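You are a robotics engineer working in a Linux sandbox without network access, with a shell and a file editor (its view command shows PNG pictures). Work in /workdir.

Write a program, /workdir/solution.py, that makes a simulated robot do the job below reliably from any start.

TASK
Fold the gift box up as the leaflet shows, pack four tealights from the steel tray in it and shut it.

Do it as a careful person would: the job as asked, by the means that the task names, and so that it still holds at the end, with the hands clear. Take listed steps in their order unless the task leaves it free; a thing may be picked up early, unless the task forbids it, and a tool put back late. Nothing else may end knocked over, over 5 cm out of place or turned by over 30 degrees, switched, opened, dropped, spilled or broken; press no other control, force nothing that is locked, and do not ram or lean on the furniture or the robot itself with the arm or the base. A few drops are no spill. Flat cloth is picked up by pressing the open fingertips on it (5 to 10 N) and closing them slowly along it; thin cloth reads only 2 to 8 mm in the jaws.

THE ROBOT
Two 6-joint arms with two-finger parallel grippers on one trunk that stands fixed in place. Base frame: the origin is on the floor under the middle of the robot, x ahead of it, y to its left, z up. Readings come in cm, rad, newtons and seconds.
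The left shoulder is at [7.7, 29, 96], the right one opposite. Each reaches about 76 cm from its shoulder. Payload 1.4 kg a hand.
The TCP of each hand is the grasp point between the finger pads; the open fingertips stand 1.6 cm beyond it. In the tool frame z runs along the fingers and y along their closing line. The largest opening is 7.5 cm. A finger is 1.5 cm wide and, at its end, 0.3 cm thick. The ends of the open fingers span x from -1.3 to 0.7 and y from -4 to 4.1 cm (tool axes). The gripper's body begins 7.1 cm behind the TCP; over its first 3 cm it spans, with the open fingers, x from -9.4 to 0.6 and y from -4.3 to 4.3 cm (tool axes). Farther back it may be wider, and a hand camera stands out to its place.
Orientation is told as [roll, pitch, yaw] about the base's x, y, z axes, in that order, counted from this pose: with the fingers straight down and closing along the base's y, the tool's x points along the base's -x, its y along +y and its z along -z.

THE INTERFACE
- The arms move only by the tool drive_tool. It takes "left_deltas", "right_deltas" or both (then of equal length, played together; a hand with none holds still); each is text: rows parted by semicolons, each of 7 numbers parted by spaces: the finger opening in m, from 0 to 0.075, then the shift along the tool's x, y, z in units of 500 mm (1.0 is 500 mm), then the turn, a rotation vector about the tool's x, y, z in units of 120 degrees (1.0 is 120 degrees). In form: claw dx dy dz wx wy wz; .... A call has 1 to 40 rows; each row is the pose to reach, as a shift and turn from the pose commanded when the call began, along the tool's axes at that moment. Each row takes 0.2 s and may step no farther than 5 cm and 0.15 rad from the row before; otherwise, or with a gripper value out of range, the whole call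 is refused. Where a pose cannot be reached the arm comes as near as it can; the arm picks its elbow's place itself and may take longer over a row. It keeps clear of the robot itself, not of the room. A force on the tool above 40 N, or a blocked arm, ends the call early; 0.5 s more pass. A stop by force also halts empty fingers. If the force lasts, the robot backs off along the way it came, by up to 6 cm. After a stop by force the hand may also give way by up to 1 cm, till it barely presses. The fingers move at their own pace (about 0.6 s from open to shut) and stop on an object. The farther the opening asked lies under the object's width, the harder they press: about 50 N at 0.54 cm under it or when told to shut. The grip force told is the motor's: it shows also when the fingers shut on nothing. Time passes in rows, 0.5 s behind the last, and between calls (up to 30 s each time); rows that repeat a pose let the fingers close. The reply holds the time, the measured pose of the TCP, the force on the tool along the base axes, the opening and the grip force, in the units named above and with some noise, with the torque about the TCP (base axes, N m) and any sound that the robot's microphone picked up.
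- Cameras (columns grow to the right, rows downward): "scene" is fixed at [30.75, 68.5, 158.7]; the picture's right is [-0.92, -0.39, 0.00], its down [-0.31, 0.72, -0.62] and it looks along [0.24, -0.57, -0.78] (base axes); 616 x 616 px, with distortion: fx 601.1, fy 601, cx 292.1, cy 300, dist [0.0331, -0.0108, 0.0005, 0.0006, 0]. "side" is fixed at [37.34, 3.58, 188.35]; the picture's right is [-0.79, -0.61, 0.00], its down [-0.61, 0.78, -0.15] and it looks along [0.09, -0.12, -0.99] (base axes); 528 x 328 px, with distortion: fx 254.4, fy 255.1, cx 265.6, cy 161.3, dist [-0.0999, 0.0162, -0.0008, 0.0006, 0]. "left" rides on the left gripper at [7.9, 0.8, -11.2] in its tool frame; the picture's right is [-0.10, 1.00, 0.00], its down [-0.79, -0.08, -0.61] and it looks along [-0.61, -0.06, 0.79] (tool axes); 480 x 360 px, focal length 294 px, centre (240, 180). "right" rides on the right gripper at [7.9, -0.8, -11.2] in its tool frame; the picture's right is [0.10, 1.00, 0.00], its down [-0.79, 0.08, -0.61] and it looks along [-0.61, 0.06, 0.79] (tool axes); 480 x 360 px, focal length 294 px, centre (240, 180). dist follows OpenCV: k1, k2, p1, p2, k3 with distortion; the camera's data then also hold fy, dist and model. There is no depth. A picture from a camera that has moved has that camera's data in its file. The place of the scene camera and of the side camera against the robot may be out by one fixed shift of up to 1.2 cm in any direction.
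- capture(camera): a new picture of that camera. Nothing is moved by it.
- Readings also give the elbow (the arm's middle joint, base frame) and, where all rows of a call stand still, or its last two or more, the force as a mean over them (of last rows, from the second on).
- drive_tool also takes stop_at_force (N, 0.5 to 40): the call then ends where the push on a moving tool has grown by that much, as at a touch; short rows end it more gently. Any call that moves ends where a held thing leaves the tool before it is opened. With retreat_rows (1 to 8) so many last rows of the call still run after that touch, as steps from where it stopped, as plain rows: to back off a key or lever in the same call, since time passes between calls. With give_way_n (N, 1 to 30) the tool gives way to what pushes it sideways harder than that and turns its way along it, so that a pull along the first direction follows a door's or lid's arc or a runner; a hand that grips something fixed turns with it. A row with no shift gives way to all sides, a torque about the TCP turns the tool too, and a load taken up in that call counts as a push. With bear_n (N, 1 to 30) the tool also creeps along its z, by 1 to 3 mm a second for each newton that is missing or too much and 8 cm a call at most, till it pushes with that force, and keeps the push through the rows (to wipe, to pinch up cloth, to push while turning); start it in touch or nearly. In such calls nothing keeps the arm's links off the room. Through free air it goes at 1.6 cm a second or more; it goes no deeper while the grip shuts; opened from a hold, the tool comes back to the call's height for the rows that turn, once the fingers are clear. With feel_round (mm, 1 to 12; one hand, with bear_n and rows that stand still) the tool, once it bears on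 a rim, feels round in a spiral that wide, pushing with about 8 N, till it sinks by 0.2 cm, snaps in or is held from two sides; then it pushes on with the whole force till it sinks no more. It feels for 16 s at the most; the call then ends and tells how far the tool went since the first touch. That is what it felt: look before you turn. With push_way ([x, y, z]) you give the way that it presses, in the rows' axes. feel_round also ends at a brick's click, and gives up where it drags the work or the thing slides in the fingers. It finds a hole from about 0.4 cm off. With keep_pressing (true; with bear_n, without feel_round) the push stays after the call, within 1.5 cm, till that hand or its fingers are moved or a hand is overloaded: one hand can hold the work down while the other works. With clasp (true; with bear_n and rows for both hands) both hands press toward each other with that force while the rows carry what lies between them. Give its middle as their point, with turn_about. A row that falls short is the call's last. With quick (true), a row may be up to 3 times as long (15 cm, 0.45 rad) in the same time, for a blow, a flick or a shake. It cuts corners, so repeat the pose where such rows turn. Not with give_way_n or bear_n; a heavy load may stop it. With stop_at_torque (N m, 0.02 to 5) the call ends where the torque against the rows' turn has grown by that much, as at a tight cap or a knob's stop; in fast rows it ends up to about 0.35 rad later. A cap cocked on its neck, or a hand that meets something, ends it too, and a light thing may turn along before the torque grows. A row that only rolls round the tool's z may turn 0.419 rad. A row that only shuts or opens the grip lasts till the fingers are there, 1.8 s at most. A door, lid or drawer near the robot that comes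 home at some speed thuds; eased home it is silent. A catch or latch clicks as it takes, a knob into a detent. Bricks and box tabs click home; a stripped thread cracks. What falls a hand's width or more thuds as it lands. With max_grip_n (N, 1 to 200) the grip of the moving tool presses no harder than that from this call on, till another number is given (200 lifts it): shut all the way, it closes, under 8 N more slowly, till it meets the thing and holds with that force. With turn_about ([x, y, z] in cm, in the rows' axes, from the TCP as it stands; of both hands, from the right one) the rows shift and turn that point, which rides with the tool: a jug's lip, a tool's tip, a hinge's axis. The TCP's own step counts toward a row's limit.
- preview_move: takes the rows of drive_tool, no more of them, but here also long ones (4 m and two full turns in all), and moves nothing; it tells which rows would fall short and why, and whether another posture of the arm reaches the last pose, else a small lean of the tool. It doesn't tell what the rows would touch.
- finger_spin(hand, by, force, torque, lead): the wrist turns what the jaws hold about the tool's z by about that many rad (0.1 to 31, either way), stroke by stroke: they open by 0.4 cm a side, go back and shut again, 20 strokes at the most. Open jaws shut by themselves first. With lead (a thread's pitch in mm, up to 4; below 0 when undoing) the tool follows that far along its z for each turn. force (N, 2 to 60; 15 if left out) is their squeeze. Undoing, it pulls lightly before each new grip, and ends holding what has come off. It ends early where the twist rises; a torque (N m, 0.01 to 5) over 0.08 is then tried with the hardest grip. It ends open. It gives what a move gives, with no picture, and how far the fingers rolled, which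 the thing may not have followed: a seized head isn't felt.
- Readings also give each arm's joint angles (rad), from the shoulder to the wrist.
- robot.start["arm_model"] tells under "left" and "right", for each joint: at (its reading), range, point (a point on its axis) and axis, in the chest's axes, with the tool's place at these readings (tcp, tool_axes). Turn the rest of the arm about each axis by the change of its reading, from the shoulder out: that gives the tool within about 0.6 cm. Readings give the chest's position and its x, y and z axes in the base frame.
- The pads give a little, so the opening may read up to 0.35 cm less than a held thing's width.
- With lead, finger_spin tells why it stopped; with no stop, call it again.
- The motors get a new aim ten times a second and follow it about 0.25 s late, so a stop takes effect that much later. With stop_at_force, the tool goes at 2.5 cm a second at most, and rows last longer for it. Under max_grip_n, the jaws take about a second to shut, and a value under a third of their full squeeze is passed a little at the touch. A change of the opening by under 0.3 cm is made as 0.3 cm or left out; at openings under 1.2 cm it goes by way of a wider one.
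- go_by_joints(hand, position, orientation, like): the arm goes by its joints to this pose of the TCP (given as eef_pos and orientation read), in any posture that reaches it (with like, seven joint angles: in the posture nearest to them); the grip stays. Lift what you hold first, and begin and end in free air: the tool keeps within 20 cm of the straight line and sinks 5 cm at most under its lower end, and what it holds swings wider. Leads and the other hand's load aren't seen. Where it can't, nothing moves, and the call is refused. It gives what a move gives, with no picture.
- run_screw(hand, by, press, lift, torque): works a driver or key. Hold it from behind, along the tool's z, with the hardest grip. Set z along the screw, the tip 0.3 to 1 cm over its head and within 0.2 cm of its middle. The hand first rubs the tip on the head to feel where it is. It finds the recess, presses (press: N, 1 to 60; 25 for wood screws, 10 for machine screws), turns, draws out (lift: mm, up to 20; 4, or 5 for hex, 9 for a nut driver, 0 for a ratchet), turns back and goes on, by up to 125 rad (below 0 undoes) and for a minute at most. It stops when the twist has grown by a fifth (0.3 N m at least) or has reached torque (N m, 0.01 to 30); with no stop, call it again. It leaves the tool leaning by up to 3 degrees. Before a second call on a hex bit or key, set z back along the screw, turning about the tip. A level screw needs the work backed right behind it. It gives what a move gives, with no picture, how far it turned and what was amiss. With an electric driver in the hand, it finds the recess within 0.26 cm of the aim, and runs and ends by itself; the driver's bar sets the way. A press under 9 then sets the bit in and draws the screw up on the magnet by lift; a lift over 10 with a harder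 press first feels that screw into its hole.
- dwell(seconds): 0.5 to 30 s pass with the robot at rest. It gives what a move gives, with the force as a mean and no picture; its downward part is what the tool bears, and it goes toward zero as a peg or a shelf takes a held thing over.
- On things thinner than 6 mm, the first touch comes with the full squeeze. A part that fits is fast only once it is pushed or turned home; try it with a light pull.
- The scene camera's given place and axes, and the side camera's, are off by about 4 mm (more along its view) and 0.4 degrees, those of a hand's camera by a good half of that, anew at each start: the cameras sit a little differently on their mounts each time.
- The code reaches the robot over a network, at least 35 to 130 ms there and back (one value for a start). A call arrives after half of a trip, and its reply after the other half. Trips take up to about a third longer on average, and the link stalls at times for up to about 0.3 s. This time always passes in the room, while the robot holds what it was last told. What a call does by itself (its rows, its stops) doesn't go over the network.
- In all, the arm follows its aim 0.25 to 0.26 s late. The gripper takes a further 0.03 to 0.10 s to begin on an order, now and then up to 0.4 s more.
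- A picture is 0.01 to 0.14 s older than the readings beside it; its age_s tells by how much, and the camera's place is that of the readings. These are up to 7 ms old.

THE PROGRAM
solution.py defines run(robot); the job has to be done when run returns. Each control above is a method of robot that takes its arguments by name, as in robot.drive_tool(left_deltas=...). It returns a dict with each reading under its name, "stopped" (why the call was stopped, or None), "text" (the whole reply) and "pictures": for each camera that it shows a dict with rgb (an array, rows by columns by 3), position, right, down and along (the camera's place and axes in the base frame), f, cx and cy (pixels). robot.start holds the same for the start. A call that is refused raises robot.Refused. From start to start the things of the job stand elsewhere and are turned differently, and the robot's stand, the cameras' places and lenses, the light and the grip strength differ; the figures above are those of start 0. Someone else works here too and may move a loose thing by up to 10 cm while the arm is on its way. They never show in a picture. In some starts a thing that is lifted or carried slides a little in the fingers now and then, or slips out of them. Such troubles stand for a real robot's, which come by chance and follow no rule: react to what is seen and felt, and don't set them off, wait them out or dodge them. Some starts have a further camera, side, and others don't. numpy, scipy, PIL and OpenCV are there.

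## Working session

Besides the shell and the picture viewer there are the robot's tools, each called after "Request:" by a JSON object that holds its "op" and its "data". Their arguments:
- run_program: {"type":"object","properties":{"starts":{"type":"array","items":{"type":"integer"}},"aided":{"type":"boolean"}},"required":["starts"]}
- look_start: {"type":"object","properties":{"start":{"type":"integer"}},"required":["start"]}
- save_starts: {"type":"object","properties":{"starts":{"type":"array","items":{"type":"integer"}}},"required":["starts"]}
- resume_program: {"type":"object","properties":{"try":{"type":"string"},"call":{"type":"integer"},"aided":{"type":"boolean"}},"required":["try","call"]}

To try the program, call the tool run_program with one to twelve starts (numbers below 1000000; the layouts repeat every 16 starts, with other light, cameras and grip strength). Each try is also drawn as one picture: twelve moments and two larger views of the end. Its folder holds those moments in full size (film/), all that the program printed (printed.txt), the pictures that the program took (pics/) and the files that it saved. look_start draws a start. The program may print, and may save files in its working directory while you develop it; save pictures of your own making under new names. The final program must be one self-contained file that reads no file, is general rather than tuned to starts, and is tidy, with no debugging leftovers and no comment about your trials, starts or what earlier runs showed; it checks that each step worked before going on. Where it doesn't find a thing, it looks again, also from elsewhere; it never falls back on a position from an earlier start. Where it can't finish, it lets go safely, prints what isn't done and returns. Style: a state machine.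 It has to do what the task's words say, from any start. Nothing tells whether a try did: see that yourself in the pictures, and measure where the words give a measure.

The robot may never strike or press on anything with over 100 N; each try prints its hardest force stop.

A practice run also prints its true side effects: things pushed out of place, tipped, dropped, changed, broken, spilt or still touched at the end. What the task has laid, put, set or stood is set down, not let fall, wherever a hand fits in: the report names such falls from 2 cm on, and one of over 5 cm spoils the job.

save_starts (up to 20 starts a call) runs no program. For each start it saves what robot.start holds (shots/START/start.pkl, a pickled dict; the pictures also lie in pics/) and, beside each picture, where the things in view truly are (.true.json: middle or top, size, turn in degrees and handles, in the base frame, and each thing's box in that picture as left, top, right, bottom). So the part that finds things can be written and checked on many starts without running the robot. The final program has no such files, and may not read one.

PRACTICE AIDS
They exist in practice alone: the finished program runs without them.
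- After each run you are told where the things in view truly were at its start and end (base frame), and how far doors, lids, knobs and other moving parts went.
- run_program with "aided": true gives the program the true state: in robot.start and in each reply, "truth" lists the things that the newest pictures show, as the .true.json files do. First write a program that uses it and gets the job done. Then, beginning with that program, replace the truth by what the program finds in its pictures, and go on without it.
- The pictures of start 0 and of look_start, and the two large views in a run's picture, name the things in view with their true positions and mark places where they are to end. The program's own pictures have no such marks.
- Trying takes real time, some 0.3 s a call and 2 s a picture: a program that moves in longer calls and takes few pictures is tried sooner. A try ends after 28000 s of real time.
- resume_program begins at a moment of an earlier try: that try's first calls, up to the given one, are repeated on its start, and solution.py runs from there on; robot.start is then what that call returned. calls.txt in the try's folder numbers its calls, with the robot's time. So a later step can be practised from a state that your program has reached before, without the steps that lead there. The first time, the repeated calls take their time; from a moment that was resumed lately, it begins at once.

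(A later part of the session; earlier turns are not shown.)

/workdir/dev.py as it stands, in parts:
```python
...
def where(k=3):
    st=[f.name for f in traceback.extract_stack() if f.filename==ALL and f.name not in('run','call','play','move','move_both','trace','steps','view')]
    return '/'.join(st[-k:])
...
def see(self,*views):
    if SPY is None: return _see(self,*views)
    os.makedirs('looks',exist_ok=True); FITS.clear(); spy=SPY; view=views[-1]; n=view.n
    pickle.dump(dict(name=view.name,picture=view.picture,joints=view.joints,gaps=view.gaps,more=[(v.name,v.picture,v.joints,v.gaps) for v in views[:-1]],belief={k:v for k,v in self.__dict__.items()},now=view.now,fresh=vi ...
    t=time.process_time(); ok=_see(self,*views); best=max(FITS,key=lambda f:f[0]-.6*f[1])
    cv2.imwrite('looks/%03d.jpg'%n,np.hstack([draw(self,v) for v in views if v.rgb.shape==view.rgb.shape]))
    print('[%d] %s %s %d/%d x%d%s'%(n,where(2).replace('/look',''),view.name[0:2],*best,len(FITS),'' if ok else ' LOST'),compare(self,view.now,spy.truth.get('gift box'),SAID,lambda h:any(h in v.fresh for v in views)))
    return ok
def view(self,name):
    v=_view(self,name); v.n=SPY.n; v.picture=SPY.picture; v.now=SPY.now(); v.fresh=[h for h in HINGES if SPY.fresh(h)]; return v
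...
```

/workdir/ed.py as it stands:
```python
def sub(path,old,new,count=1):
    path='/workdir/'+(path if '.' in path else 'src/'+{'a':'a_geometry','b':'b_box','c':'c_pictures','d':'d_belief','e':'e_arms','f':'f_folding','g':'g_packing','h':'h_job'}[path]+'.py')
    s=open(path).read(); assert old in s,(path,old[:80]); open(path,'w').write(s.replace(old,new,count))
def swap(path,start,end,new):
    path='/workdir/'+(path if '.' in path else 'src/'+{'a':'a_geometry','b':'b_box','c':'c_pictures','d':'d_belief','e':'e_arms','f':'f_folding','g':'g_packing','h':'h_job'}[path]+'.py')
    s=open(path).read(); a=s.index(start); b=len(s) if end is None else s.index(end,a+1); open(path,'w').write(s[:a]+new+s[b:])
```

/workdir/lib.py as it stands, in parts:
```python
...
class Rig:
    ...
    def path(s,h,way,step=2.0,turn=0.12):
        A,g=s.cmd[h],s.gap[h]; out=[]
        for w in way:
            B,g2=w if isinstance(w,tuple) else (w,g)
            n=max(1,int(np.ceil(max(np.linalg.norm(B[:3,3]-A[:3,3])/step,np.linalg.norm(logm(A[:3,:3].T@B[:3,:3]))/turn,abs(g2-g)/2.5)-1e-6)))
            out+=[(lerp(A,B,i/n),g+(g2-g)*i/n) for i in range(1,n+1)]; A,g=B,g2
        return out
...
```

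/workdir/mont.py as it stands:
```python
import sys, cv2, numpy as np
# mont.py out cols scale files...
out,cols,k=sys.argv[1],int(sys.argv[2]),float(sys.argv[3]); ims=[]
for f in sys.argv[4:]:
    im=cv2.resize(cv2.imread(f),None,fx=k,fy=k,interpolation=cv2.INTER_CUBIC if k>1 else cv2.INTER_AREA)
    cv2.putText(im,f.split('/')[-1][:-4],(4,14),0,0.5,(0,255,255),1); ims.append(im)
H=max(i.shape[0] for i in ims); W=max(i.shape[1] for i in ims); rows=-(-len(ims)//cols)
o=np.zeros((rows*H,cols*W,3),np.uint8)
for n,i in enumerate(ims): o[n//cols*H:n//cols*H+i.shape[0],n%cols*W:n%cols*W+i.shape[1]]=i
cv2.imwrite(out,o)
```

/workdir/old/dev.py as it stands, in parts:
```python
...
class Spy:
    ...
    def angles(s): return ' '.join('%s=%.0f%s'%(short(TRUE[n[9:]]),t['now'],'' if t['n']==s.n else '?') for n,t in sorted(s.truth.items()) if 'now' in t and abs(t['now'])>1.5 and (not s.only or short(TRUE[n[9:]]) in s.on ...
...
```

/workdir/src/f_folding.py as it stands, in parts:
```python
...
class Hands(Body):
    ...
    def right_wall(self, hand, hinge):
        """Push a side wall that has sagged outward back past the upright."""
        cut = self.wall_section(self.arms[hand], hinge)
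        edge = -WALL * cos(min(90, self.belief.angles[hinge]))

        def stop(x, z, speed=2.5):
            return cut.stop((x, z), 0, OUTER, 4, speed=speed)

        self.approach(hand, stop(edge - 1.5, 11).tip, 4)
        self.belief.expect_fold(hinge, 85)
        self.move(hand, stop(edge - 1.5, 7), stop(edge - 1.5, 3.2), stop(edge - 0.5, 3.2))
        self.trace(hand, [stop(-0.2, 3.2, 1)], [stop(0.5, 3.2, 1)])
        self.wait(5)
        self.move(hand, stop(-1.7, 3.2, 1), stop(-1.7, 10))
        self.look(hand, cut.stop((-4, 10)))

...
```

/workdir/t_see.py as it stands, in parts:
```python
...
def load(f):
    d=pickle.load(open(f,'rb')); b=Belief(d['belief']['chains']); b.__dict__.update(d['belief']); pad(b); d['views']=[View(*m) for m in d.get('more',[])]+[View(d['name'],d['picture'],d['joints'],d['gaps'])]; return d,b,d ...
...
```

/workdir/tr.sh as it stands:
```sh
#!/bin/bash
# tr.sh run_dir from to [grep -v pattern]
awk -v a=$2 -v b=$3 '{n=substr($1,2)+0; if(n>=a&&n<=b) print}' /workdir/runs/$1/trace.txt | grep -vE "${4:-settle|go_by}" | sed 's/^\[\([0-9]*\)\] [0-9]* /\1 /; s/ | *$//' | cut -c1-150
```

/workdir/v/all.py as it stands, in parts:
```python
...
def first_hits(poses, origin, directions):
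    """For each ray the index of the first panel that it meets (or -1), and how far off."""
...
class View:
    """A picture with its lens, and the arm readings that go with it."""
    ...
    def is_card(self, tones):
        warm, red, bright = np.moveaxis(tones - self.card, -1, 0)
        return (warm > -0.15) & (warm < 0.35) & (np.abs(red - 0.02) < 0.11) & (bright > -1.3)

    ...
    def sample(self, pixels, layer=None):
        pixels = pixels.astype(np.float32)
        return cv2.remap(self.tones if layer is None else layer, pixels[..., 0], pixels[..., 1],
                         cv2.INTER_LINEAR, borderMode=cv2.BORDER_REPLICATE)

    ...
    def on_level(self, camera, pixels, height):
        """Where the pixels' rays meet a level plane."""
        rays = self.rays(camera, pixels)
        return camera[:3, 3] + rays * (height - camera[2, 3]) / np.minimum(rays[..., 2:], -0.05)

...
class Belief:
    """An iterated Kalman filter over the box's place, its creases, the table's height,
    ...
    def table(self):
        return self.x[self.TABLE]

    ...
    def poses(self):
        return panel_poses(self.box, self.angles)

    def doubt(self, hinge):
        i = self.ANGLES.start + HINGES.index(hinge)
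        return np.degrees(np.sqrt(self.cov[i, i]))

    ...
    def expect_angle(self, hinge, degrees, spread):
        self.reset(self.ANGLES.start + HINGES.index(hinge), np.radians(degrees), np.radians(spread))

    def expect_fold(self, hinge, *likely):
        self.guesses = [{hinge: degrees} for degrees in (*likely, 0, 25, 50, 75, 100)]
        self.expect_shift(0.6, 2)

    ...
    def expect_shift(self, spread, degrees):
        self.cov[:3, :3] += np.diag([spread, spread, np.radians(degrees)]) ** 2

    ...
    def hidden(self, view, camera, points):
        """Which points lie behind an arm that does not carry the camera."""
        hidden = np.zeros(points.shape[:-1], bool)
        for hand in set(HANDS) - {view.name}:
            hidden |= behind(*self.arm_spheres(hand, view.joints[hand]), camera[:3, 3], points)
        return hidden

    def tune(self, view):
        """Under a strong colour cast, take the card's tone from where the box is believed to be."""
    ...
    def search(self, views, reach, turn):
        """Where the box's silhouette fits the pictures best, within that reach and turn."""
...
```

```bash
cd /workdir && cat src/c_pictures.py
```

```text
# ---------------------------------------------------------------- pictures

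# Kinds of edges: card before the table, card before card, the dark cut face, and a crease.
FREE, BACKED, CUT, CREASE = range(4)
TWIN_CREASES = [NAMES.index("rim"), NAMES.index("inner")]  # too close together to be told apart


class View:
    """A picture with its lens, and the arm readings that go with it."""

    def __init__(self, name, picture, joints, gaps):
        self.name, self.joints, self.gaps, self.slot = name, joints, gaps, 0
        self.rgb = picture["rgb"]
        axes = np.c_[picture["right"], picture["down"], picture["along"]]
        self.told = pose(Rotation.from_matrix(axes).as_matrix(), picture["position"])
        self.focal = np.array([picture["f"], picture.get("fy", picture["f"])])
        self.centre = np.array([picture["cx"], picture["cy"]]) - 0.5
        self.dist = picture.get("dist")
        light = np.log(cv2.GaussianBlur(self.rgb.astype(np.float32), (0, 0), 0.7) + 8)
        # Red over blue, red over green and brightness, all as logarithms.
        self.tones = np.dstack([light[..., 0] - light[..., 2], light[..., 0] - light[..., 1],
                                light.mean(-1)])
        self.card = self.card_tone()
        self.grid = np.dstack(np.mgrid[3:self.rgb.shape[0]:6, 3:self.rgb.shape[1]:6][::-1])
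        self.arms = np.zeros(self.rgb.shape[:2], np.float32)  # 1 where the robot is in the way

    def card_tone(self):
        tones = self.tones.reshape(-1, 3)[::7]
        warm, red, bright = tones.T
        brown = (warm > 0.25) & (warm < 0.85) & (red > 0.08) & (red < 0.33) & (bright > 4.3)
        if brown.sum() < 30:
            return np.array([0.48, 0.18, 5.0])
        tone = np.array([np.percentile(warm[brown], 70, method="nearest"), 0, 0])
        for _ in range(3):
            tone = np.median(tones[brown & (np.abs(warm - tone[0]) < 0.09)], 0)
        return tone

    def is_card(self, tones):
        warm, red, bright = np.moveaxis(tones - self.card, -1, 0)
        return (warm > -0.15) & (warm < 0.35) & (np.abs(red - 0.02) < 0.11) & (bright > -1.3)

    def card_or_table(self, tones):
        """1 for card, -1 for anything else that is as bright, 0 for what is dark."""
        return np.where(self.is_card(tones), 1.0, -1.0 * (tones[..., 2] > self.card[2] - 0.4))

    def is_grey(self, tones):
        warm, _, bright = np.moveaxis(tones - self.card, -1, 0)
        return (bright < -0.45) & (warm < -0.15)

    def distortion(self, xy):
        k1, k2, p1, p2, k3 = self.dist
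        x, y = xy[..., 0], xy[..., 1]
        r = np.minimum(x * x + y * y, 3.0)
        gain = k1 * r + k2 * r ** 2 + k3 * r ** 3
        return np.stack([x * gain + 2 * p1 * x * y + p2 * (r + 2 * x * x),
                         y * gain + p1 * (r + 2 * y * y) + 2 * p2 * x * y], -1)

    def project(self, camera, points):
        local = apply(inverse(camera), points)
        xy = local[..., :2] / np.maximum(local[..., 2:], 1e-3)
        if self.dist is not None:
            xy = xy + self.distortion(xy)
        return np.where(local[..., 2:] > 1, xy * self.focal + self.centre, -1e4)

    def rays(self, camera, pixels):
        seen = xy = (np.asarray(pixels, float) - self.centre) / self.focal
        if self.dist is not None:
            for _ in range(8):
                xy = seen - self.distortion(xy)
        return xy @ camera[:3, :2].T + camera[:3, 2]

    def inside(self, pixels, margin=4):
        size = np.array(self.rgb.shape[1::-1])
        return ((pixels > margin) & (pixels < size - 1 - margin)).all(-1)

    def sample(self, pixels, layer=None):
        pixels = pixels.astype(np.float32)
        return cv2.remap(self.tones if layer is None else layer, pixels[..., 0], pixels[..., 1],
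                         cv2.INTER_LINEAR, borderMode=cv2.BORDER_REPLICATE)

    def chart(self, camera, grid):
        """The tones at a grid of points, and which of those lie in the picture."""
        pixels = self.project(camera, grid)
        return self.sample(pixels), self.inside(pixels)

    def card_edges(self, camera, poses):
        """The card's edges and creases that should show: points, pixels, outward normals in the
        picture, panel indices, kinds, and pixels per cm."""
        parts = [(apply(poses[name], panel.samples), panel.tangents @ poses[name][:3, :3].T,
                  np.tile(poses[name][:3, 2], (len(panel.samples), 1)), panel.on_crease,
                  np.full(len(panel.samples), i)) for i, (name, panel) in enumerate(PANELS.items())]
        parts = [np.concatenate(part) for part in zip(*parts)]
        shown = self.inside(self.project(camera, parts[0]), 6)
        points, tangents, faces, creased, index = (part[shown] for part in parts)
        sight, outward = points - camera[:3, 3], np.cross(tangents, faces)
        scales = self.focal[0] / (sight @ camera[:3, 2])
        facing = -(sight * outward).sum(1) / np.linalg.norm(np.cross(sight, tangents), axis=1)
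        from_above = (sight * faces).sum(1) < 0
        cut = ~creased & (facing * CARD * scales > 1.6)
        height = np.select([cut, creased & from_above], [0.5, 1], from_above != (facing > 0))
        points = points + faces * CARD * height[:, None]
        pixels = self.project(camera, points)
        along = self.project(camera, points + 0.05 * tangents) - pixels
        along /= np.linalg.norm(along, axis=1)[:, None] + 1e-9
        normals = np.c_[-along[:, 1], along[:, 0]] * np.where(from_above, 1, -1)[:, None]
        steps = np.array([np.where(cut, 0, np.where(creased, -0.3 * scales, -1)),
                          np.full(len(cut), 2.5), np.full(len(cut), 5.0)])
        probes = (pixels + steps[..., None] * normals).reshape(-1, 2)
        hit, depth = (a.reshape(3, -1) for a in first_hits(poses, camera[:3, 3], self.rays(camera, probes)))
        kinds = np.select([
            (hit[0] != index) | (depth[0] < self.focal[0] / scales - 1.5),
            cut & (hit[1] != PARENTS[index]) & ((hit[2] < 0) | (depth[2] > depth[0] + 0.6) | (hit[2] == index)),
            (hit[1] < 0) & (hit[2] < 0),
            (hit[1] >= 0) & (hit[2] >= 0) & (depth[1] > depth[0] + 2),
            creased & from_above & (hit[2] == PARENTS[index]) & (scales > 6) & ~np.isin(index, TWIN_CREASES)],
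            [-1, CUT, FREE, BACKED, CREASE], -1)
        keep = kinds >= 0
        if keep.any():
            keep &= self.sample(pixels[None], self.arms)[0] < 0.5
        return [a[keep] for a in (points, pixels, normals, index, kinds, scales)]

    def find_edges(self, pixels, normals, kinds, scales, reach):
        """How far along its normal each edge is found, and whether it is found."""
        steps = np.arange(-reach - 12, reach + 12.01, 0.5)
        lines = pixels[:, None] + steps[:, None] * normals[:, None]
        along = (np.c_[-normals[:, 1], normals[:, 0]] * np.clip(0.15 * scales, 0.75, 3)[:, None])[:, None]
        strips = np.array([self.sample(lines + k * along) for k in (-2, -1, 0, 1, 2)])
        tones, free = strips.mean(0), self.sample(lines, self.arms) < 0.5
        bends = np.abs(strips[:3, ..., 2] - 2 * strips[1:4, ..., 2] + strips[2:, ..., 2]).mean(0)
        rows, middle = np.arange(len(pixels))[:, None], np.arange(24, len(steps) - 24)

        def at(offset, layer=tones):
            return layer[rows, middle + np.round(2 * np.reshape(offset, (-1, 1))).astype(int)]

        near, far, change = (at(-3) + at(-2)) / 2, (at(3) + at(2)) / 2, at(1) - at(-1)
        onto_table = self.is_card(near) & (near[..., 0] - far[..., 0] > 0.1)
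        width = np.clip(np.where(kinds == CUT, 0.27, 0.45) * scales, 2.5, 12)
        before, after = at(-width), at(width)
        dip = (np.minimum(before, after) - (at(-width / 3) + at(0) + at(width / 3)) / 3)[..., 2]
        flutes = (sum(at(width * k / 6, bends) for k in range(-2, 3)) / 5
                  - np.maximum(at(-width, bends), at(width, bends)) - 0.04)
        score = at(0, free) * np.choose(kinds[:, None], [
            onto_table * (np.maximum(change[..., 2], -0.5 * change[..., 2]) + 0.5 * (near - far)[..., 0]
                          - 0.3 * change[..., 0]),
            (self.is_card(near) & self.is_card(far)) * np.abs(change[..., 2]) * 1.4,
            (self.is_card(before) | self.is_card(after)) * (0.6 * np.maximum(dip, 0) + 1.5 * np.maximum(flutes, 0)),
            (self.is_card(before) & self.is_card(after) & (dip < 0.3)) * dip * 3])
        steps = steps[middle]
        best = np.argmax(score * (1 - 0.4 * (steps / reach) ** 2), 1)
        peak = np.clip(best, 1, len(steps) - 2)
        a, b, c = (score[rows[:, 0], peak + k] for k in (-1, 0, 1))
        fine = np.clip(0.5 * (c - a) / np.maximum(2 * b - a - c, 1e-6), -0.5, 0.5)
        return steps[peak] + 0.5 * fine, (best == peak) & (b > 0.1)

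    def on_level(self, camera, pixels, height):
        """Where the pixels' rays meet a level plane."""
        rays = self.rays(camera, pixels)
        return camera[:3, 3] + rays * (height - camera[2, 3]) / np.minimum(rays[..., 2:], -0.05)

    def find_tealights(self, camera, height):
        """The middles of pale discs of wax in pink rings, the wax lying at that height."""
        warm, red, _ = np.moveaxis(self.tones, -1, 0)
        pink = (red > 0.4) & (red > warm + 0.03)
        labels, count = ndimage.label(ndimage.binary_fill_holes(pink) & ~pink)
        middles = []
        for i, window in enumerate(ndimage.find_objects(labels)):
            rows, columns = np.nonzero(labels[window] == i + 1)
            if len(rows) < 6:
                continue
            pixels = np.c_[columns + window[1].start, rows + window[0].start]
            points = self.on_level(camera, pixels, height)
            radii = 2 * np.sqrt(np.maximum(np.linalg.eigvalsh(np.cov(points[:, :2].T)), 0))
            if radii[0] > 0.65 * radii[1] and 0.8 < radii.mean() < 2.0:
                middles.append(points.mean(0))
        return middles

    def find_fingertip(self, expected):
        """The end of a dark finger that enters the picture from below, or None."""
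        left, top = np.round(expected).astype(int) - 16
        bright = self.tones[top:top + 40, left:left + 33, 2]
        dark, ground = np.percentile(bright[-6:], 20), np.median(bright[:8])
        if ground - dark < 0.7 or bright[:5].min() < ground - 0.35:
            return None
        labels, _ = ndimage.label(np.exp(bright) < (np.exp(dark) + np.exp(ground)) / 2)
        rows, columns = np.nonzero(labels == np.bincount(labels[-1][labels[-1] > 0]).argmax())
        end = columns[rows <= rows.min() + 3]
        if np.ptp(end) > 13:
            return None
        return np.array([left + end.mean(), top + rows.min() - 0.5])


# ---------------------------------------------------------------- finding shapes on the table

CELL = 0.5  # the side of a chart's cell
TRAY_SIZE, TRAY_HALF, TRAY_RIM, TRAY_FLOOR, WAX = (17.0, 19.0), 9.0, 1.2, 0.4, 2.1


def level_grid(middle, half, height):
    steps = np.arange(-round(half / CELL), round(half / CELL) + 1) * CELL
    x, y = np.meshgrid(middle[0] + steps, middle[1] + steps)
    return np.dstack([x, y, np.full_like(x, height)])


def stencil(polygons, half):
    """A chart that is 1 inside the polygons; their origin is its middle."""
    cells = round(half / CELL)
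    chart = np.zeros((2 * cells + 1, 2 * cells + 1), np.float32)
    for polygon in polygons:
        corners = np.round((np.clip(polygon, -200, 200) / CELL + cells) * 8).astype(np.int32)
        cv2.fillConvexPoly(chart, corners, 1.0, shift=3)
    return chart


def best_match(pairs, turns):
    """The shift and turn at which patterns agree best with their charts, and how well."""
    scores = 0
    for chart, pattern in pairs:
        middle = (len(pattern) // 2,) * 2
        scores = scores + np.array([cv2.matchTemplate(chart.astype(np.float32), cv2.warpAffine(
            pattern, cv2.getRotationMatrix2D(middle, -float(turn), 1), pattern.shape), cv2.TM_CCORR)
            for turn in turns])
    k, row, column = np.unravel_index(scores.argmax(), scores.shape)
    return (np.array([column, row]) - scores.shape[1] // 2) * CELL, turns[k], scores.max()


def find_tray(view, camera, near, table):
    """The pose of a rim of the tray's size, turned by under 45 degrees from `near`, or None."""
    tones, shown = view.chart(camera, level_grid(near[:2, 3], 28, table + TRAY_RIM))
    rough = cv2.morphologyEx(tones[..., 2], cv2.MORPH_GRADIENT, np.ones((2, 2), np.uint8))
    rough = np.minimum(rough / 0.3, 1)
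    corners = np.array([(1, 1), (-1, 1), (-1, -1), (1, -1)])
    rim, outside, around = (stencil([corners * (np.array(TRAY_SIZE) / 2 + grown)], 16)
                            - stencil([corners * (np.array(TRAY_SIZE) / 2 + grown - 1)], 16)
                            for grown in (0.25, 1.75, 2.75))
    pattern = rim / rim.sum() - (outside + around) / (outside + around).sum()
    offset, turn, score = best_match([(rough * shown, pattern)], np.arange(0, 180, 3))
    turn += 90 * round((azimuth(near[:, 0]) - turn) / 90)
    found = pose(rz(turn), [*near[:2, 3] + offset, table + TRAY_FLOOR])
    return found if score > 0.33 else None
```

```bash
cd /workdir && cat src/d_belief.py; ./tr.sh 097_start8 470 484 | cut -c1-140; grep -n "s+=" runs/097_start8/log.txt | cut -c1-150 | head -20; python mont.py v/m.jpg 2 0.8 runs/097_start8/looks/474.jpg runs/097_start9/looks/342.jpg runs/097_start8/looks/477.jpg runs/097_start9/looks/354.jpg
```

```text
# ---------------------------------------------------------------- belief

WORKSPACE = (45, 10, 74)  # the middle of the search, at the usual height of a table
# Spheres that cover the hand: x, y, z from the fingertips, and a radius.
HAND_SPHERES = np.array([
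    (-0.5, 0, -1, 1.3), (-1.5, 0, -3.5, 2.5), (-2, 0, -7, 3.5), (-6.5, 0, -7, 3.5),
    (-2, 3, -9, 3), (-2, -3, -9, 3), (-7, 3, -9, 3), (-7, -3, -9, 3),
    (-4.4, 0, -13, 3.5), (-4.4, 0, -17, 3.8), (2, 0, -12.8, 1.2), (5, 0, -12.8, 1.2),
    (7.9, 0, -12.8, 2.2)])


def behind(centres, radii, origin, points):
    """Which points are hidden from `origin` by one of the spheres."""
    sight, hidden = points - origin, np.zeros(points.shape[:-1], bool)
    for centre, radius in zip(centres - origin, radii):
        share = np.clip((sight @ centre) / (sight ** 2).sum(-1), 0, 1)
        hidden |= ((sight * share[..., None] - centre) ** 2).sum(-1) < radius ** 2
    return hidden


class Belief:
    """An iterated Kalman filter over the box's place, its creases, the table's height,
    and the errors of the joint readings and of the cameras' mounts."""

    PLACE, TABLE, ANGLES = slice(0, 3), 3, slice(4, 18)
    JITTERS = slice(18, 24), slice(60, 66)  # of the hand, in each of two pictures
    OFFSETS = {"left": slice(24, 30), "right": slice(30, 36)}
    SHIFTS = {"left": slice(66, 69), "right": slice(69, 72)}
    MOUNTS = {"left": slice(36, 42), "right": slice(42, 48),
              "scene": slice(48, 54), "side": slice(54, 60)}
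    JITTER_SPREAD = [0.25] * 3 + [0.013] * 3

    def __init__(self, chains):
        self.chains = chains
        self.guesses = [{}]  # sets of angles that the last deed may have left, the likeliest first
        self.x = np.zeros(72)
        self.x[:4] = WORKSPACE[0], WORKSPACE[1], 0, WORKSPACE[2]
        spread = np.full(72, 0.002)
        spread[self.PLACE], spread[self.TABLE] = [2, 2, 0.05], 2.0
        for hand in HANDS:
            spread[self.OFFSETS[hand]], spread[self.SHIFTS[hand]] = np.radians([0.6, 0.8, 1.4, 4, 2, 3]), 10
            spread[self.MOUNTS[hand]] = [0.2, 0.2, 0.3] + [0.005] * 3
        for name in ("scene", "side"):
            spread[self.MOUNTS[name]] = [0.8, 0.8, 1.0] + [0.007] * 3
        self.cov = np.diag(spread ** 2)
        # Whatever the joints' offsets, the fingertips' place is nearly right straight ahead of the shoulder.
        for hand, chain in chains.items():
            jacobian = np.zeros((3, len(self.x)))
            jacobian[:, self.OFFSETS[hand]] = chain.jacobian(np.radians([0, 25, 105, 50, 90, 0]))[:3]
            jacobian[:, self.SHIFTS[hand]] = np.eye(3)
            self.measure(jacobian, np.zeros(3), 0.4)

    # -- what is believed

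    @property
    def table(self):
        return self.x[self.TABLE]

    @property
    def box(self):
        return pose(rotation([0, 0, self.x[2]]), [self.x[0], self.x[1], self.table])

    @property
    def angles(self):
        return dict(zip(HINGES, np.degrees(self.x[self.ANGLES])))

    def poses(self):
        return panel_poses(self.box, self.angles)

    def doubt(self, hinge):
        i = self.ANGLES.start + HINGES.index(hinge)
        return np.degrees(np.sqrt(self.cov[i, i]))

    def offsets(self, hand):
        return self.x[self.OFFSETS[hand]]

    def arm_shift(self, hand):
        return self.x[self.SHIFTS[hand]]

    def true_tip(self, hand, joints):
        return shift(*self.arm_shift(hand)) @ self.chains[hand].tip(joints + self.offsets(hand))

    def arm_spheres(self, hand, joints):
        """Centres and radii of spheres that cover an arm, from the fingertips to the shoulder."""
        tip, points, _ = self.chains[hand].forward(joints + self.offsets(hand))
        links = [a + (b - a) * share for a, b in zip(points[1:4], points[2:5])
                 for share in np.linspace(0, 1, 6)]
        return (np.vstack([apply(tip, HAND_SPHERES[:, :3]), links]) + self.arm_shift(hand),
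                np.r_[HAND_SPHERES[:, 3], np.full(len(links), 4.5)])

    def camera(self, view):
        """The camera's pose, and how each unknown would move it."""
        twists = np.zeros((len(self.x), 6))
        mount, jitter = self.x[self.MOUNTS[view.name]], self.x[self.JITTERS[view.slot]]
        camera = view.told @ pose(rotation(mount[3:]), mount[:3])
        if view.name in HANDS:
            chain, q = self.chains[view.name], view.joints[view.name]
            _, points, axes = chain.forward(q + self.offsets(view.name))
            tip = self.true_tip(view.name, q)
            camera = tip @ pose(rotation(jitter[3:]), jitter[:3]) @ inverse(chain.tip(q)) @ camera
            twists[self.OFFSETS[view.name]] = np.c_[np.cross(points + self.arm_shift(view.name), axes), axes]
            twists[self.SHIFTS[view.name]] = np.eye(3, 6)
            twists[self.JITTERS[view.slot]] = twists_at(tip[:3, :3], tip[:3, 3])
        twists[self.MOUNTS[view.name]] = twists_at(camera[:3, :3], camera[:3, 3])
        return camera, twists

    # -- what is expected after a deed

    def reset(self, index, value, spread):
        self.x[index] = value
        self.cov[index, :] = self.cov[:, index] = 0
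        index = np.arange(len(self.x))[index]
        self.cov[index, index] = np.square(spread)

    def expect_angle(self, hinge, degrees, spread):
        self.reset(self.ANGLES.start + HINGES.index(hinge), np.radians(degrees), np.radians(spread))

    def expect_fold(self, hinge, *likely):
        self.guesses = [{hinge: degrees} for degrees in (*likely, 0, 25, 50, 75, 100)]
        self.expect_shift(0.6, 2)

    def loosen(self, degrees, *hinges):
        for hinge in hinges:
            i = self.ANGLES.start + HINGES.index(hinge)
            self.cov[i, i] += np.radians(degrees) ** 2

    def expect_shift(self, spread, degrees):
        self.cov[:3, :3] += np.diag([spread, spread, np.radians(degrees)]) ** 2

    def expect_box(self, box, spread, degrees):
        self.x[self.PLACE] = box[0, 3], box[1, 3], np.arctan2(box[1, 0], box[0, 0])
        self.expect_shift(spread, degrees)

    # -- what is measured

    def measure(self, jacobian, residual, noise):
        jacobian = np.atleast_2d(jacobian)
        total = jacobian @ self.cov @ jacobian.T + noise ** 2 * np.eye(len(jacobian))
        gain = np.linalg.solve(total, jacobian @ self.cov).T
        self.x += gain @ np.atleast_1d(residual)
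        self.cov -= gain @ jacobian @ self.cov
        self.cov = (self.cov + self.cov.T) / 2

    def see_fingertips(self, view):
        """The hand's own fingertips show how its camera sits."""
        half = view.gaps[view.name] / 2
        for y in ([0.0] if half < 0.05 else [-half - 0.17, half + 0.17] if half > 2 else []):
            tip = self.chains[view.name].tip(view.joints[view.name])
            corner = apply(tip, [0.62, y, -0.1])
            mount = self.x[self.MOUNTS[view.name]]

            def pixel(m):
                return view.project(view.told @ pose(rotation(m[3:]), m[:3]), corner)

            found = view.find_fingertip(pixel(mount))
            if found is not None:
                jacobian = np.zeros((2, len(self.x)))
                jacobian[:, self.MOUNTS[view.name]] = np.transpose(
                    [(pixel(mount + 1e-3 * e) - pixel(mount)) / 1e-3 for e in np.eye(6)])
                self.measure(jacobian, found - pixel(mount), 1.5)

    def hidden(self, view, camera, points):
        """Which points lie behind an arm that does not carry the camera."""
        hidden = np.zeros(points.shape[:-1], bool)
        for hand in set(HANDS) - {view.name}:
            hidden |= behind(*self.arm_spheres(hand, view.joints[hand]), camera[:3, 3], points)
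        return hidden

    def tune(self, view):
        """Under a strong colour cast, take the card's tone from where the box is believed to be."""
        camera, pixels = self.camera(view)[0], view.grid.reshape(1, -1, 2)
        tones = view.sample(pixels)[0]
        met = first_hits(self.poses(), camera[:3, 3], view.rays(camera, pixels[0]))[0] >= 0
        on, around = (tones[part & (tones[:, 2] > 4.3)] for part in (met, ~met))
        if min(len(on), len(around)) > 100:
            tone = np.median(on[on[:, 2] >= np.median(on[:, 2])], 0)
            if tone[0] > np.median(around[:, 0]) + 0.12 and abs(tone[0] - view.card[0]) > 0.08:
                view.card = tone

    def mark_arms(self, view):
        """Mark what is dark and grey, wherever a hand may be in the picture."""
        camera = self.camera(view)[0]
        points = camera[:3, 3] + 200 * view.rays(camera, view.grid)
        near = np.zeros(points.shape[:-1], bool)
        for hand in HANDS:
            centres, radii = self.arm_spheres(hand, view.joints[hand])
            across = self.true_tip(hand, view.joints[hand])[:3, 1] * view.gaps[hand] / 2
            count, margin = (8, 0.3) if hand == view.name else (None, 2.5)
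            for spheres, offset in ((slice(count), 0), (slice(3), across), (slice(3), -across)):
                near |= behind(centres[spheres] + offset, radii[spheres] + margin, camera[:3, 3], points)
        near = cv2.resize(near.astype(np.float32), view.arms.shape[::-1])
        view.arms = cv2.dilate(np.float32((near > 0) & view.is_grey(view.tones)), np.ones((5, 5)))

    def edge_rows(self, view):
        """The edges that should show, with how each unknown would move them in the picture."""
        camera, camera_twists = self.camera(view)
        poses = self.poses()
        edges = view.card_edges(camera, poses)
        clear = ~self.hidden(view, camera, edges[0])
        points, pixels, normals, index, kinds, scales = (a[clear] for a in edges)
        slope = np.stack([((view.project(camera, points + 0.01 * e) - pixels) * normals).sum(1)
                          for e in np.eye(3)], 1) / 0.01
        lever = np.c_[slope, np.cross(points, slope)]
        jacobian = -lever @ camera_twists.T
        jacobian[:, :4] = lever @ twists_at(np.eye(3), self.box[:3, 3])[[0, 1, 5, 2]].T
        axes = np.array([poses[h][:3, :3] @ PANELS[h].axis for h in HINGES])
        pivots = np.array([apply(poses[h], PANELS[h].pivot) for h in HINGES])
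        jacobian[:, self.ANGLES] = lever @ np.c_[np.cross(pivots, axes), axes].T * MOVES_WITH[index]
        noise = np.hypot(1.0, 0.15 * scales) * np.choose(kinds, (1, 1.5, 1, 1.5))
        return (pixels, normals, kinds, scales), index, jacobian, noise

    def edge_misses(self, view, widest):
        """How far off those edges are found, searching as widely as their doubt calls for."""
        edges, index, jacobian, noise = self.edge_rows(view)
        if len(index) < 6:
            return None
        spread = 3 * np.sqrt(((jacobian @ self.cov) * jacobian).sum(1))
        reach = int(np.clip(np.percentile(spread, 90), 4, widest))
        offsets, found = view.find_edges(*edges, reach)
        found &= np.abs(offsets) < spread + 3
        return offsets, found, np.minimum(spread + 3, reach), noise, jacobian, index, edges[2]

    def fit(self, views):
        """Fit the card's edges in some pictures. Returns, per panel, the edge points that agree
        with the fit and those that a right fit would find."""
        for jitter in self.JITTERS:
            self.reset(jitter, 0, self.JITTER_SPREAD)
        prior, information = self.x.copy(), np.linalg.inv(self.cov)
        for widest in (45, 32, 22, 15, 10, 7, 5, 4):
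            parts = [part for part in (self.edge_misses(view, widest) for view in views) if part]
            if not parts:
                self.x = prior
                return np.zeros((2, len(NAMES)))
            offsets, found, width, noise, jacobian, index, kinds = map(np.concatenate, zip(*parts))
            step = np.zeros(len(prior))
            for share in (1, 0.6, 0.4, 0.3):
                miss = offsets - jacobian @ step
                weight = (found / (1 + (miss / (share * width)) ** 2) ** 2
                          / np.maximum(noise, width / 3) ** 2)
                cov = np.linalg.inv(information + jacobian.T @ (jacobian * weight[:, None]))
                step = cov @ (jacobian.T @ (weight * offsets) - information @ (self.x - prior))
            self.x += step
        self.cov = (cov + cov.T) / 2
        agree = found & (np.abs(offsets - jacobian @ step) < 0.6 * noise + 0.6)
        return (np.bincount(index, agree, len(NAMES)),
                np.bincount(index, np.choose(kinds, (0.85, 0.35, 0.85, 0.5)), len(NAMES)))

    def cover(self, view):
        """How much card less how much else the picture shows where the box should be."""
        camera, pixels = self.camera(view)[0], view.grid.reshape(1, -1, 2)
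        rays = view.rays(camera, pixels[0])
        index, depth = first_hits(self.poses(), camera[:3, 3], rays)
        met = (index >= 0) & (view.sample(pixels, view.arms)[0] < 0.5)
        clear = ~self.hidden(view, camera, camera[:3, 3] + rays[met] * depth[met, None])
        return (2 * view.is_card(view.sample(pixels)[0, met][clear]) - 1).sum()

    def search(self, views, reach, turn):
        """Where the box's silhouette fits the pictures best, within that reach and turn."""
        box, poses, pairs = self.box, self.poses(), []
        grid = level_grid(box[:2, 3], 40 + reach, self.table)
        for view in views:
            camera = self.camera(view)[0]
            tones, shown = view.chart(camera, grid)
            shown[shown] = ~self.hidden(view, camera, grid[shown])
            chart = view.card_or_table(tones) * shown
            rays = [apply(poses[name], panel.corners) - camera[:3, 3] for name, panel in PANELS.items()]
            inside = stencil([camera[:2, 3] - box[:2, 3] + ray[:, :2] * (self.table - camera[2, 3])
                              / np.minimum(ray[:, 2:], -1) for ray in rays], 40)
            around = cv2.dilate(inside, np.ones((13, 13), np.uint8)) - inside
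            pairs.append((chart, inside - 2 * around))
        offset, turned, _ = best_match(pairs, np.arange(-turn, turn + 1, 4))
        return pose(rz(turned) @ box[:3, :3], box[:3, 3] + [*offset, 0])

    def see(self, *views):
        """Take in pictures, fitting them from one guess after the other until one convinces.
        Returns whether the box was recognised; if not, they change nothing."""
        for slot, view in enumerate(views):
            view.slot = slot
            self.tune(view)
            self.mark_arms(view)
            if view.name in HANDS:
                self.see_fingertips(view)
        prior, fits = (self.x, self.cov), []
        for moved in (False, True):
            for rank, guess in enumerate(self.guesses):
                self.x, self.cov = prior[0].copy(), prior[1].copy()
                for hinge, degrees in guess.items():
                    self.expect_angle(hinge, degrees, 8)
                if moved:
                    self.expect_box(self.search(views, 14, 28), 1.0, 3)
                agree, due = self.fit(views)
                doubtful = MOVES_WITH[:, [HINGES.index(hinge) for hinge in guess]].any(1)
                share = agree.sum() / max(due.sum(), 25)
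                sunk = sum(max(0, -10 - angle) for hinge, angle in self.angles.items() if "ear" not in hinge)
                score = (agree.sum() - 0.6 * due.sum() + 0.2 * sum(map(self.cover, views))
                         - 8 * moved - 2 * min(rank, 2) - 3 * sunk)
                fits.append((score, share, self.x, self.cov))
                if share > 1 and not sunk and agree[doubtful].sum() > 1.1 * due[doubtful].sum():
                    break
            if max(fits, key=lambda fit: fit[0])[1] > 0.9:
                break
        _, share, self.x, self.cov = max(fits, key=lambda fit: fit[0])
        if share < 0.6:
            self.x, self.cov = prior
        elif all(self.doubt(hinge) < 6 for hinge in list(self.guesses[0])[:1]):
            self.guesses = [{}]
        return share >= 0.6
470 let_go/rise l -0.4,-7.7,10.8 err -0.2,0.1,-0.2 g2.9 N0 F2
473 approach r 5.6,22.5,14.1 err -0.0,0.0,0.1 g7.5 N0 F5
476 look r 11.5,22.9,8.4 err 0.4,0.4,-0.1 g0.0 N41 F4
478 nick r 9.1,23.0,1.2 err 0.6,0.5,-0.1 g7.5 N0 F2
481 nick r 9.6,22.5,-0.2 err 0.1,0.0,-0.2 g4.1 N6 F12 | w+=3 | 41.8 7.9 179 tilt 2
482 nick r 10.3,21.9,-1.3 err 1.1,-0.6,-2.3 g3.4 N0 F12 |  | 19.9 -0.9 -5 tilt 128
483 nick/release r 4.5,22.3,8.5 err -0.2,-0.2,0.0 g7.3 N0 F2
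14:[44] fold_up le 268/198 x1 box -0.2 -0.1 0 z0.2 | s+=11~3(9)
15:[53] fold_up le 268/198 x1 box -0.1 -0.1 0 z0.2 | s+=18~3(18)
16:[65] fold_up le 260/197 x1 box -0.4 -0.3 0 z0.2 | s+=64~1(62)
31:[146] fold_up le 300/206 x1 box 0.0 -0.4 0 z0.3 | s+=85~1(86) fe+=-11~7(-6) be+=-6~1(-6) fe-=-16~13(-26)*
38:[198] fold_ear le 218/217 x7 box -0.2 -0.3 1 z0.2 | s+=81~1(81) s-=80~2(79) fe-=91~1(92)
39:[208] right_wall le 258/227 x1 box -0.0 -0.3 0 z0.2 | s+=86~1(87)
52:[281] right_wall le 228/232 x12 box 0.1 -0.3 -0 z0.2 | rim=27~6(48)* in=29~5(2)* s+=21~5(87)* w+=4~4(0)
53:[286] tuck_front le 87/110 x2 box -0.0 -0.1 0 z0.2 | rim=28~6(48)* in=30~5(2)* s+=22~5(87)*
55:[308] tuck_front le 150/141 x1 box 0.0 0.0 1 z0.2 | fr=91~1(90) rim=90~8(78) in=90~8(101) s+=22~7(89)*
58:[317] press_front_home le 234/260 x4 box 0.2 -0.1 1 z0.2 | s+=22~9(89)* fe+=83~3(90)* s-=92~1(91)
61:[322] hold_front le 103/90 x1 box 0.2 -0.0 1 z0.2 | s+=22~9(89)* fe+=83~3(90)*
62:[328] fold_ear ri 199/150 x7 box -0.3 -0.2 1 z0.2 | s+=22~8(89)* fe+=83~4(90)* be+=25~8(-9)*
63:[342] fold_ear ri 351/351 x7 box -0.3 0.3 1 z0.3 | s+=25~3(92)* fe+=83~4(90)* be+=52~2(22)*
64:[355] fold_ear ri 352/345 x7 box -0.3 0.4 1 z0.3 | s+=26~5(92)* fe+=83~4(90)* be+=-0~8(32)*
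66:[372] fold_ear ri 332/337 x7 box -0.4 0.3 1 z0.3 | s+=28~6(92)* fe+=83~4(90)* be+=-0~8(67)*
69:[379] carry le 185/127 x7 box -0.3 -0.4 0 z0.3 | s+=-1~1(92)* be+=2~3(67)*
70:[386] carry le 193/146 x1 box -0.2 -0.4 0 z0.3 | s+=-4~1(92)* be+=3~2(67)*
71:[389] hold_front le 104/89 x1 box -0.2 -0.3 1 z0.3 | s+=-4~2(92)* be+=3~2(67)*
72:[396] fold_ear ri 190/152 x7 box -0.3 -0.1 1 z0.3 | s+=-4~2(92)* be+=3~8(67)*
73:[411] fold_ear ri 285/326 x14 box -0.1 0.1 0 z0.4 | s+=0~2(92)* fe+=84~3(90)* be+=25~7(70)*
```

View /workdir/v/m.jpg

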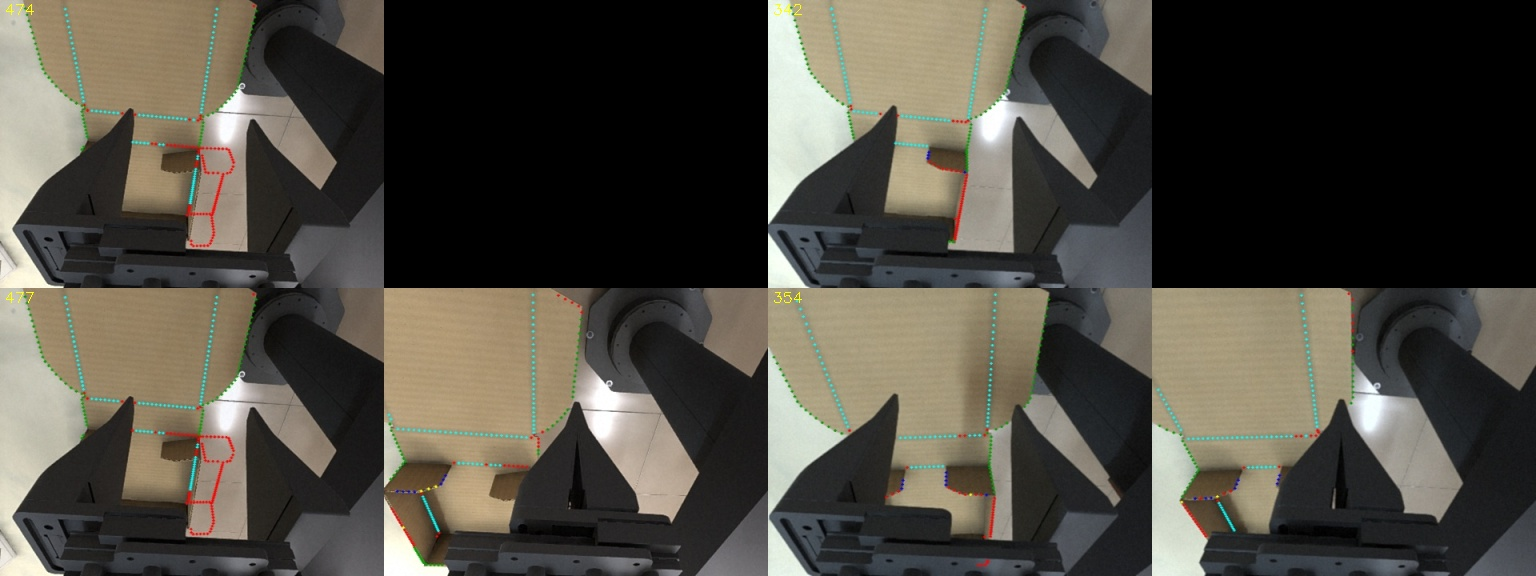

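```bash
cd /workdir && cat t_bench.py | head -40; python - <<'E'
import sys,pickle; sys.path.insert(0,'/workdir')
from dev import *
l=pickle.load(open('runs/097_start8/looks/281.pkl','rb')); b=Belief(l['belief']['chains']); b.__dict__.update(l['belief'])
v=View(l['name'],l['picture'],l['joints'],l['gaps']); print(v.card); b.tune(v); print(v.card, b.guesses, b.angles['side+'], b.doubt('side+'))
m=v.is_card(v.tones); im=cv2.imread('runs/097_start8/looks/281.jpg')
cv2.imwrite('v/m.jpg',np.hstack([im,np.dstack([m*255]*3).astype(np.uint8)]))
E
```

```text
"""Vision bench on saved looks with healed priors: t_bench.py [-q] [-d] [every] runs..."""
from t_see import *
import multiprocessing as mp
if os.environ.get('J'): Belief.JITTER_SPREAD=[float(os.environ['J'].split(',')[0])]*3+[float(os.environ['J'].split(',')[1])]*3
def one(f):
    d,b,v=load(f); G=list(b.guesses[0]); now=d['now']
    if (not G and '-all' not in sys.argv) or ('084_start9' in f and int(f[-7:-4])>236): return None
    for h,a in b.angles.items():
        if h not in G and h in now and abs(a-now[h])>6 and h not in('rim','inner'):
            child=PANELS[h].parent in G and 'ear' in h
            if child: b.expect_angle(h,a-12 if a>-5 else now[h]+12,10)
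            elif not any(PANELS[g].parent==h for g in G) or abs(a-now[h])>20: b.expect_angle(h,now[h]+2,3)
    if len(G)==1 and 'ear' in G[0]: b.guesses=[{G[0]:x} for x in (80,b.guesses[1][G[0]] if b.guesses[1][G[0]]<5 else 0,-30,25,50,105)]
    dev.FITS.clear(); t=time.process_time(); ok=b.see(*d['views']); best=max(dev.FITS,key=lambda f:f[0]-.6*f[1])
    A=b.angles; err={h:A[h]-now[h] for h in d['fresh'] if h not in('rim','inner')}
    if 'rim' in G: err['roll']=A['rim']+A['inner']-now['rim']-now['inner']
    tag=f[5:8]+'_'+f.split('start')[1].replace('/looks/','_')[:-4]
    if '-d' in sys.argv: cv2.imwrite('v/see_%s.png'%tag,np.hstack([draw(b,v) for v in d['views']]))
    main=[err[h] for h in G+['roll'] if h in err]
    bad=' '.join('%s%+.0f(%.0f)'%(short(h),e,now.get(h,now['rim']+now['inner'])) for h,e in err.items() if abs(e)>(7 if h in G+['roll'] else 12))
    return tag,d['where'].split('/')[-2],best,len(dev.FITS),ok,main,bad,time.process_time()-t
if __name__=='__main__':
    files=[]
    for a in sys.argv[1:]:
        if a[0]=='-': continue
        p=a.split('_'); files+=sorted(glob.glob('runs/%s_start%s/looks/%s.pkl'%(p[0],p[1] if len(p)>1 else '*',p[2] if len(p)>2 else '[0-9]*')))
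    cv2.setNumThreads(0)
    with mp.Pool(2) as P: R=[r for r in P.map(one,files,4) if r]
    if '-q' not in sys.argv: print('; '.join('%s %s %s%s'%(r[0],r[1][-6:],r[6],'' if r[4] else ' LOST') for r in R if r[6] or not r[4]))
    e=np.abs(np.concatenate([r[5] for r in R]))
    print(len(R),'looks; main err med %.1f p90 %.1f >7: %d >15: %d; flagged %d lost %d; share med %.2f p5 %.2f; fits %.1f cpu %.1f'%(np.median(e),np.percentile(e,90),(e>7).sum(),(e>15).sum(),sum(bool(r[6]) for r in R),sum(not r[4] for r in R),*np.percentile([r[2][0]/max(25,r[2][1]) for r in R],[50,5]),np.mean([r[3] for r in R]),np.mean([r[7] for r in R])))
[0.38 0.13 4.87]
[0.38 0.13 4.87] [{'side+': 85}, {'side+': 0}, {'side+': 25}, {'side+': 50}, {'side+': 75}, {'side+': 100}] 85.2730571292483 5.383380890746945
```

View /workdir/v/m.jpg

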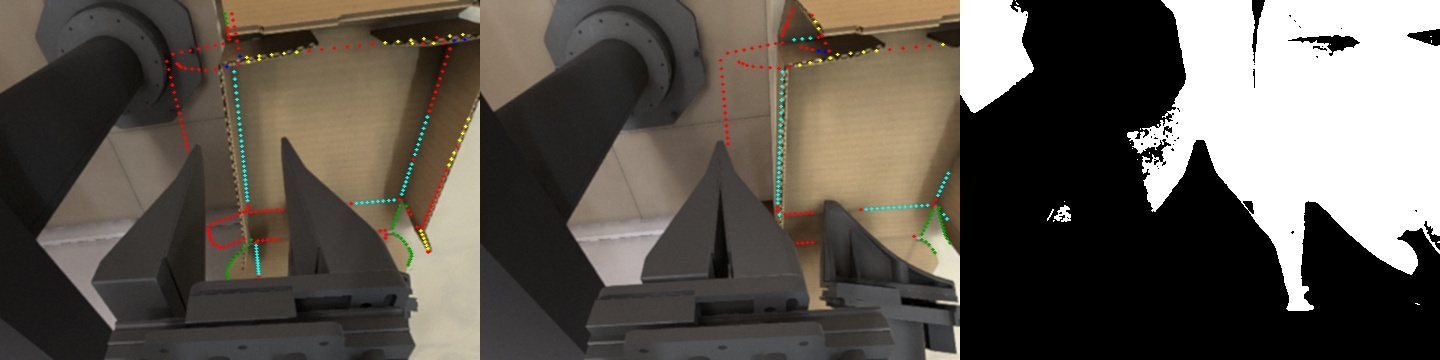

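```bash
cd /workdir && cat t_see.py | head -20; python - <<'E'
from ed import *
swap('d','''        """How much card less how much else''','''    def search''','''        """How much card less how much else the picture shows where the box should be.
        The room's floor may look like card, so card counts only before the table."""
        camera, pixels = self.camera(view)[0], view.grid.reshape(1, -1, 2)
        rays = view.rays(camera, pixels[0])
        index, depth = first_hits(self.poses(), camera[:3, 3], rays)
        met = (index >= 0) & (view.sample(pixels, view.arms)[0] < 0.5)
        met[met] = ~self.hidden(view, camera, camera[:3, 3] + rays[met] * depth[met, None])
        before_table = view.on_level(camera, pixels[0, met], self.table)[:, 0] > self.edge
        return np.where(view.is_card(view.sample(pixels)[0, met]), before_table, -1).sum()

''')
sub('d','''        self.x = np.zeros(72)
''','''        self.edge = 0.0  # the x from which on there is sure to be table
        self.x = np.zeros(72)
''')
sub('f','''        self.belief.expect_fold(hinge, 85)
''','''        self.belief.expect_angle(hinge, 85, 6)
        self.belief.expect_shift(0.6, 2)
''')
E
cat >> t_see.py <<'E'
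_load=load
def load(f):
    d,b,v=_load(f); import re as _re
    if 'edge' not in d['belief']:
        L=int(_re.search(r'start(\d+)',f)[1])%16
        b.edge=0 if os.environ.get('NOEDGE') else [39,32,19,19,22,16,25,30,35,35,29,29,35,33,32,36][L]
    return d,b,v
E
export OMP_NUM_THREADS=1; (time NOEDGE=1 python t_bench.py 097_8 097_9 097_12 097_14) 2>&1 | cut -c1-2500; python t_bench.py 097_8 097_9 097_12 097_14 | cut -c1-2500
```

```text
"""Replay saved looks: t_see.py [-d] files"""
import dev; from dev import *
def load(f):
    d=pickle.load(open(f,'rb')); b=Belief(d['belief']['chains']); b.__dict__.update(d['belief']); pad(b); d['views']=[View(*m) for m in d.get('more',[])]+[View(d['name'],d['picture'],d['joints'],d['gaps'])]; return d,b,d['views'][-1]
if __name__=='__main__':
    files=[a for a in sys.argv[1:] if a[0]!='-']; bad=0; errs=[]; t0=time.process_time(); nf=0
    for f in files:
        d,b,v=load(f); dev.FITS.clear(); before=b.angles; G=list(b.guesses[0]); ok=b.see(*d['views']); best=max(dev.FITS,key=lambda f:f[0]-.6*f[1]); nf+=len(dev.FITS)
        line=compare(b,d['now'],d['box'],{h:(a if h not in G else 999) for h,a in before.items()},lambda h:h in d['fresh'])
        errs+=[b.angles[h]-d['now'][h] for h in G if h in d['fresh'] and h not in('rim','inner')]
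        flag='*' in line or not ok; bad+=flag
        tag=f.split('start')[1].replace('/looks/','_')[:-4]
        if flag or '-a' in sys.argv: print(f[5:8],tag,d['where'].split('/')[-2],d['name'][:2],'%d/%d x%d'%(*best,len(dev.FITS)),'' if ok else 'LOST',line)
        if '-d' in sys.argv: cv2.imwrite('v/see_%s.png'%tag,np.hstack([draw(b,v) for v in d['views']]))
    print(len(files),'looks',bad,'flagged; angle rms %.1f'%np.sqrt(np.mean(np.square(errs or [0]))),'fits',nf,'cpu %.0f'%(time.process_time()-t0))
097_8_379 carry be++13(67); 097_8_445 _front be+-23(103); 097_8_486 old_up  LOST; 097_9_463 old_up fl-8(35); 097_12_312 _front fr+33(16) roll+16(117); 097_12_333 _front fr+31(18) fe++20(86) fe-+15(99) roll+32(117); 097_14_290 _front fr+8(51); 097_14_333 _front fr+15(52); 097_14_355 _front fr+9(52)
117 looks; main err med 0.9 p90 5.6 >7: 10 >15: 5; flagged 8 lost 1; share med 1.17 p5 0.93; fits 2.9 cpu 0.7

real	0m44.190s
user	1m25.643s
sys	0m0.322s
097_8_379 carry be++13(67); 097_8_445 _front be+-23(103); 097_8_486 old_up  LOST; 097_9_463 old_up fl-8(35); 097_12_312 _front fr+33(16) roll+16(117); 097_12_333 _front fr+31(18) fe++20(86) fe-+15(99) roll+32(117); 097_14_290 _front fr+8(51); 097_14_333 _front fr+15(52); 097_14_355 _front fr+9(52)
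117 looks; main err med 0.9 p90 5.6 >7: 10 >15: 5; flagged 8 lost 1; share med 1.17 p5 0.93; fits 2.9 cpu 0.7
```

```bash
cd /workdir && export OMP_NUM_THREADS=1; python - <<'E'
from t_see import *
for f in ('281','328','342','379'):
  for edge in (0,35):
    d,b,v=load('runs/097_start8/looks/%s.pkl'%f); b.edge=edge
    if f!='281': b.expect_angle('side+',89,3)
    dev.FITS.clear(); b.see(*d['views']); print(f,edge,'s+ %.0f be+ %.0f'%(b.angles['side+'],b.angles['back ear+']),d['now']['back ear+'],[(int(a),int(c)) for a,c in dev.FITS])
E
```

```text
281 0 s+ 21 be+ -10 -8.8 [(228, 232), (209, 273), (215, 265), (208, 232), (223, 232), (224, 232), (58, 242), (207, 272), (215, 266), (104, 253), (221, 232), (227, 234)]
281 35 s+ 86 be+ -9 -8.8 [(228, 232), (209, 273), (215, 265), (208, 232), (223, 232), (224, 232)]
328 0 s+ 89 be+ -9 -8.8 [(223, 160)]
328 35 s+ 89 be+ -9 -8.8 [(223, 160)]
342 0 s+ 91 be+ 21 21.9 [(371, 312), (400, 320), (399, 322), (398, 320), (401, 320), (376, 316), (375, 315)]
342 35 s+ 91 be+ 21 21.9 [(371, 312), (400, 320), (399, 322), (398, 320), (401, 320), (376, 316), (375, 315)]
379 0 s+ 93 be+ 85 67.2 [(166, 117), (166, 117), (166, 117), (166, 117), (166, 117), (166, 117), (166, 117)]
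379 35 s+ 93 be+ 85 67.2 [(166, 117), (166, 117), (166, 117), (166, 117), (166, 117), (166, 117), (166, 117)]
```

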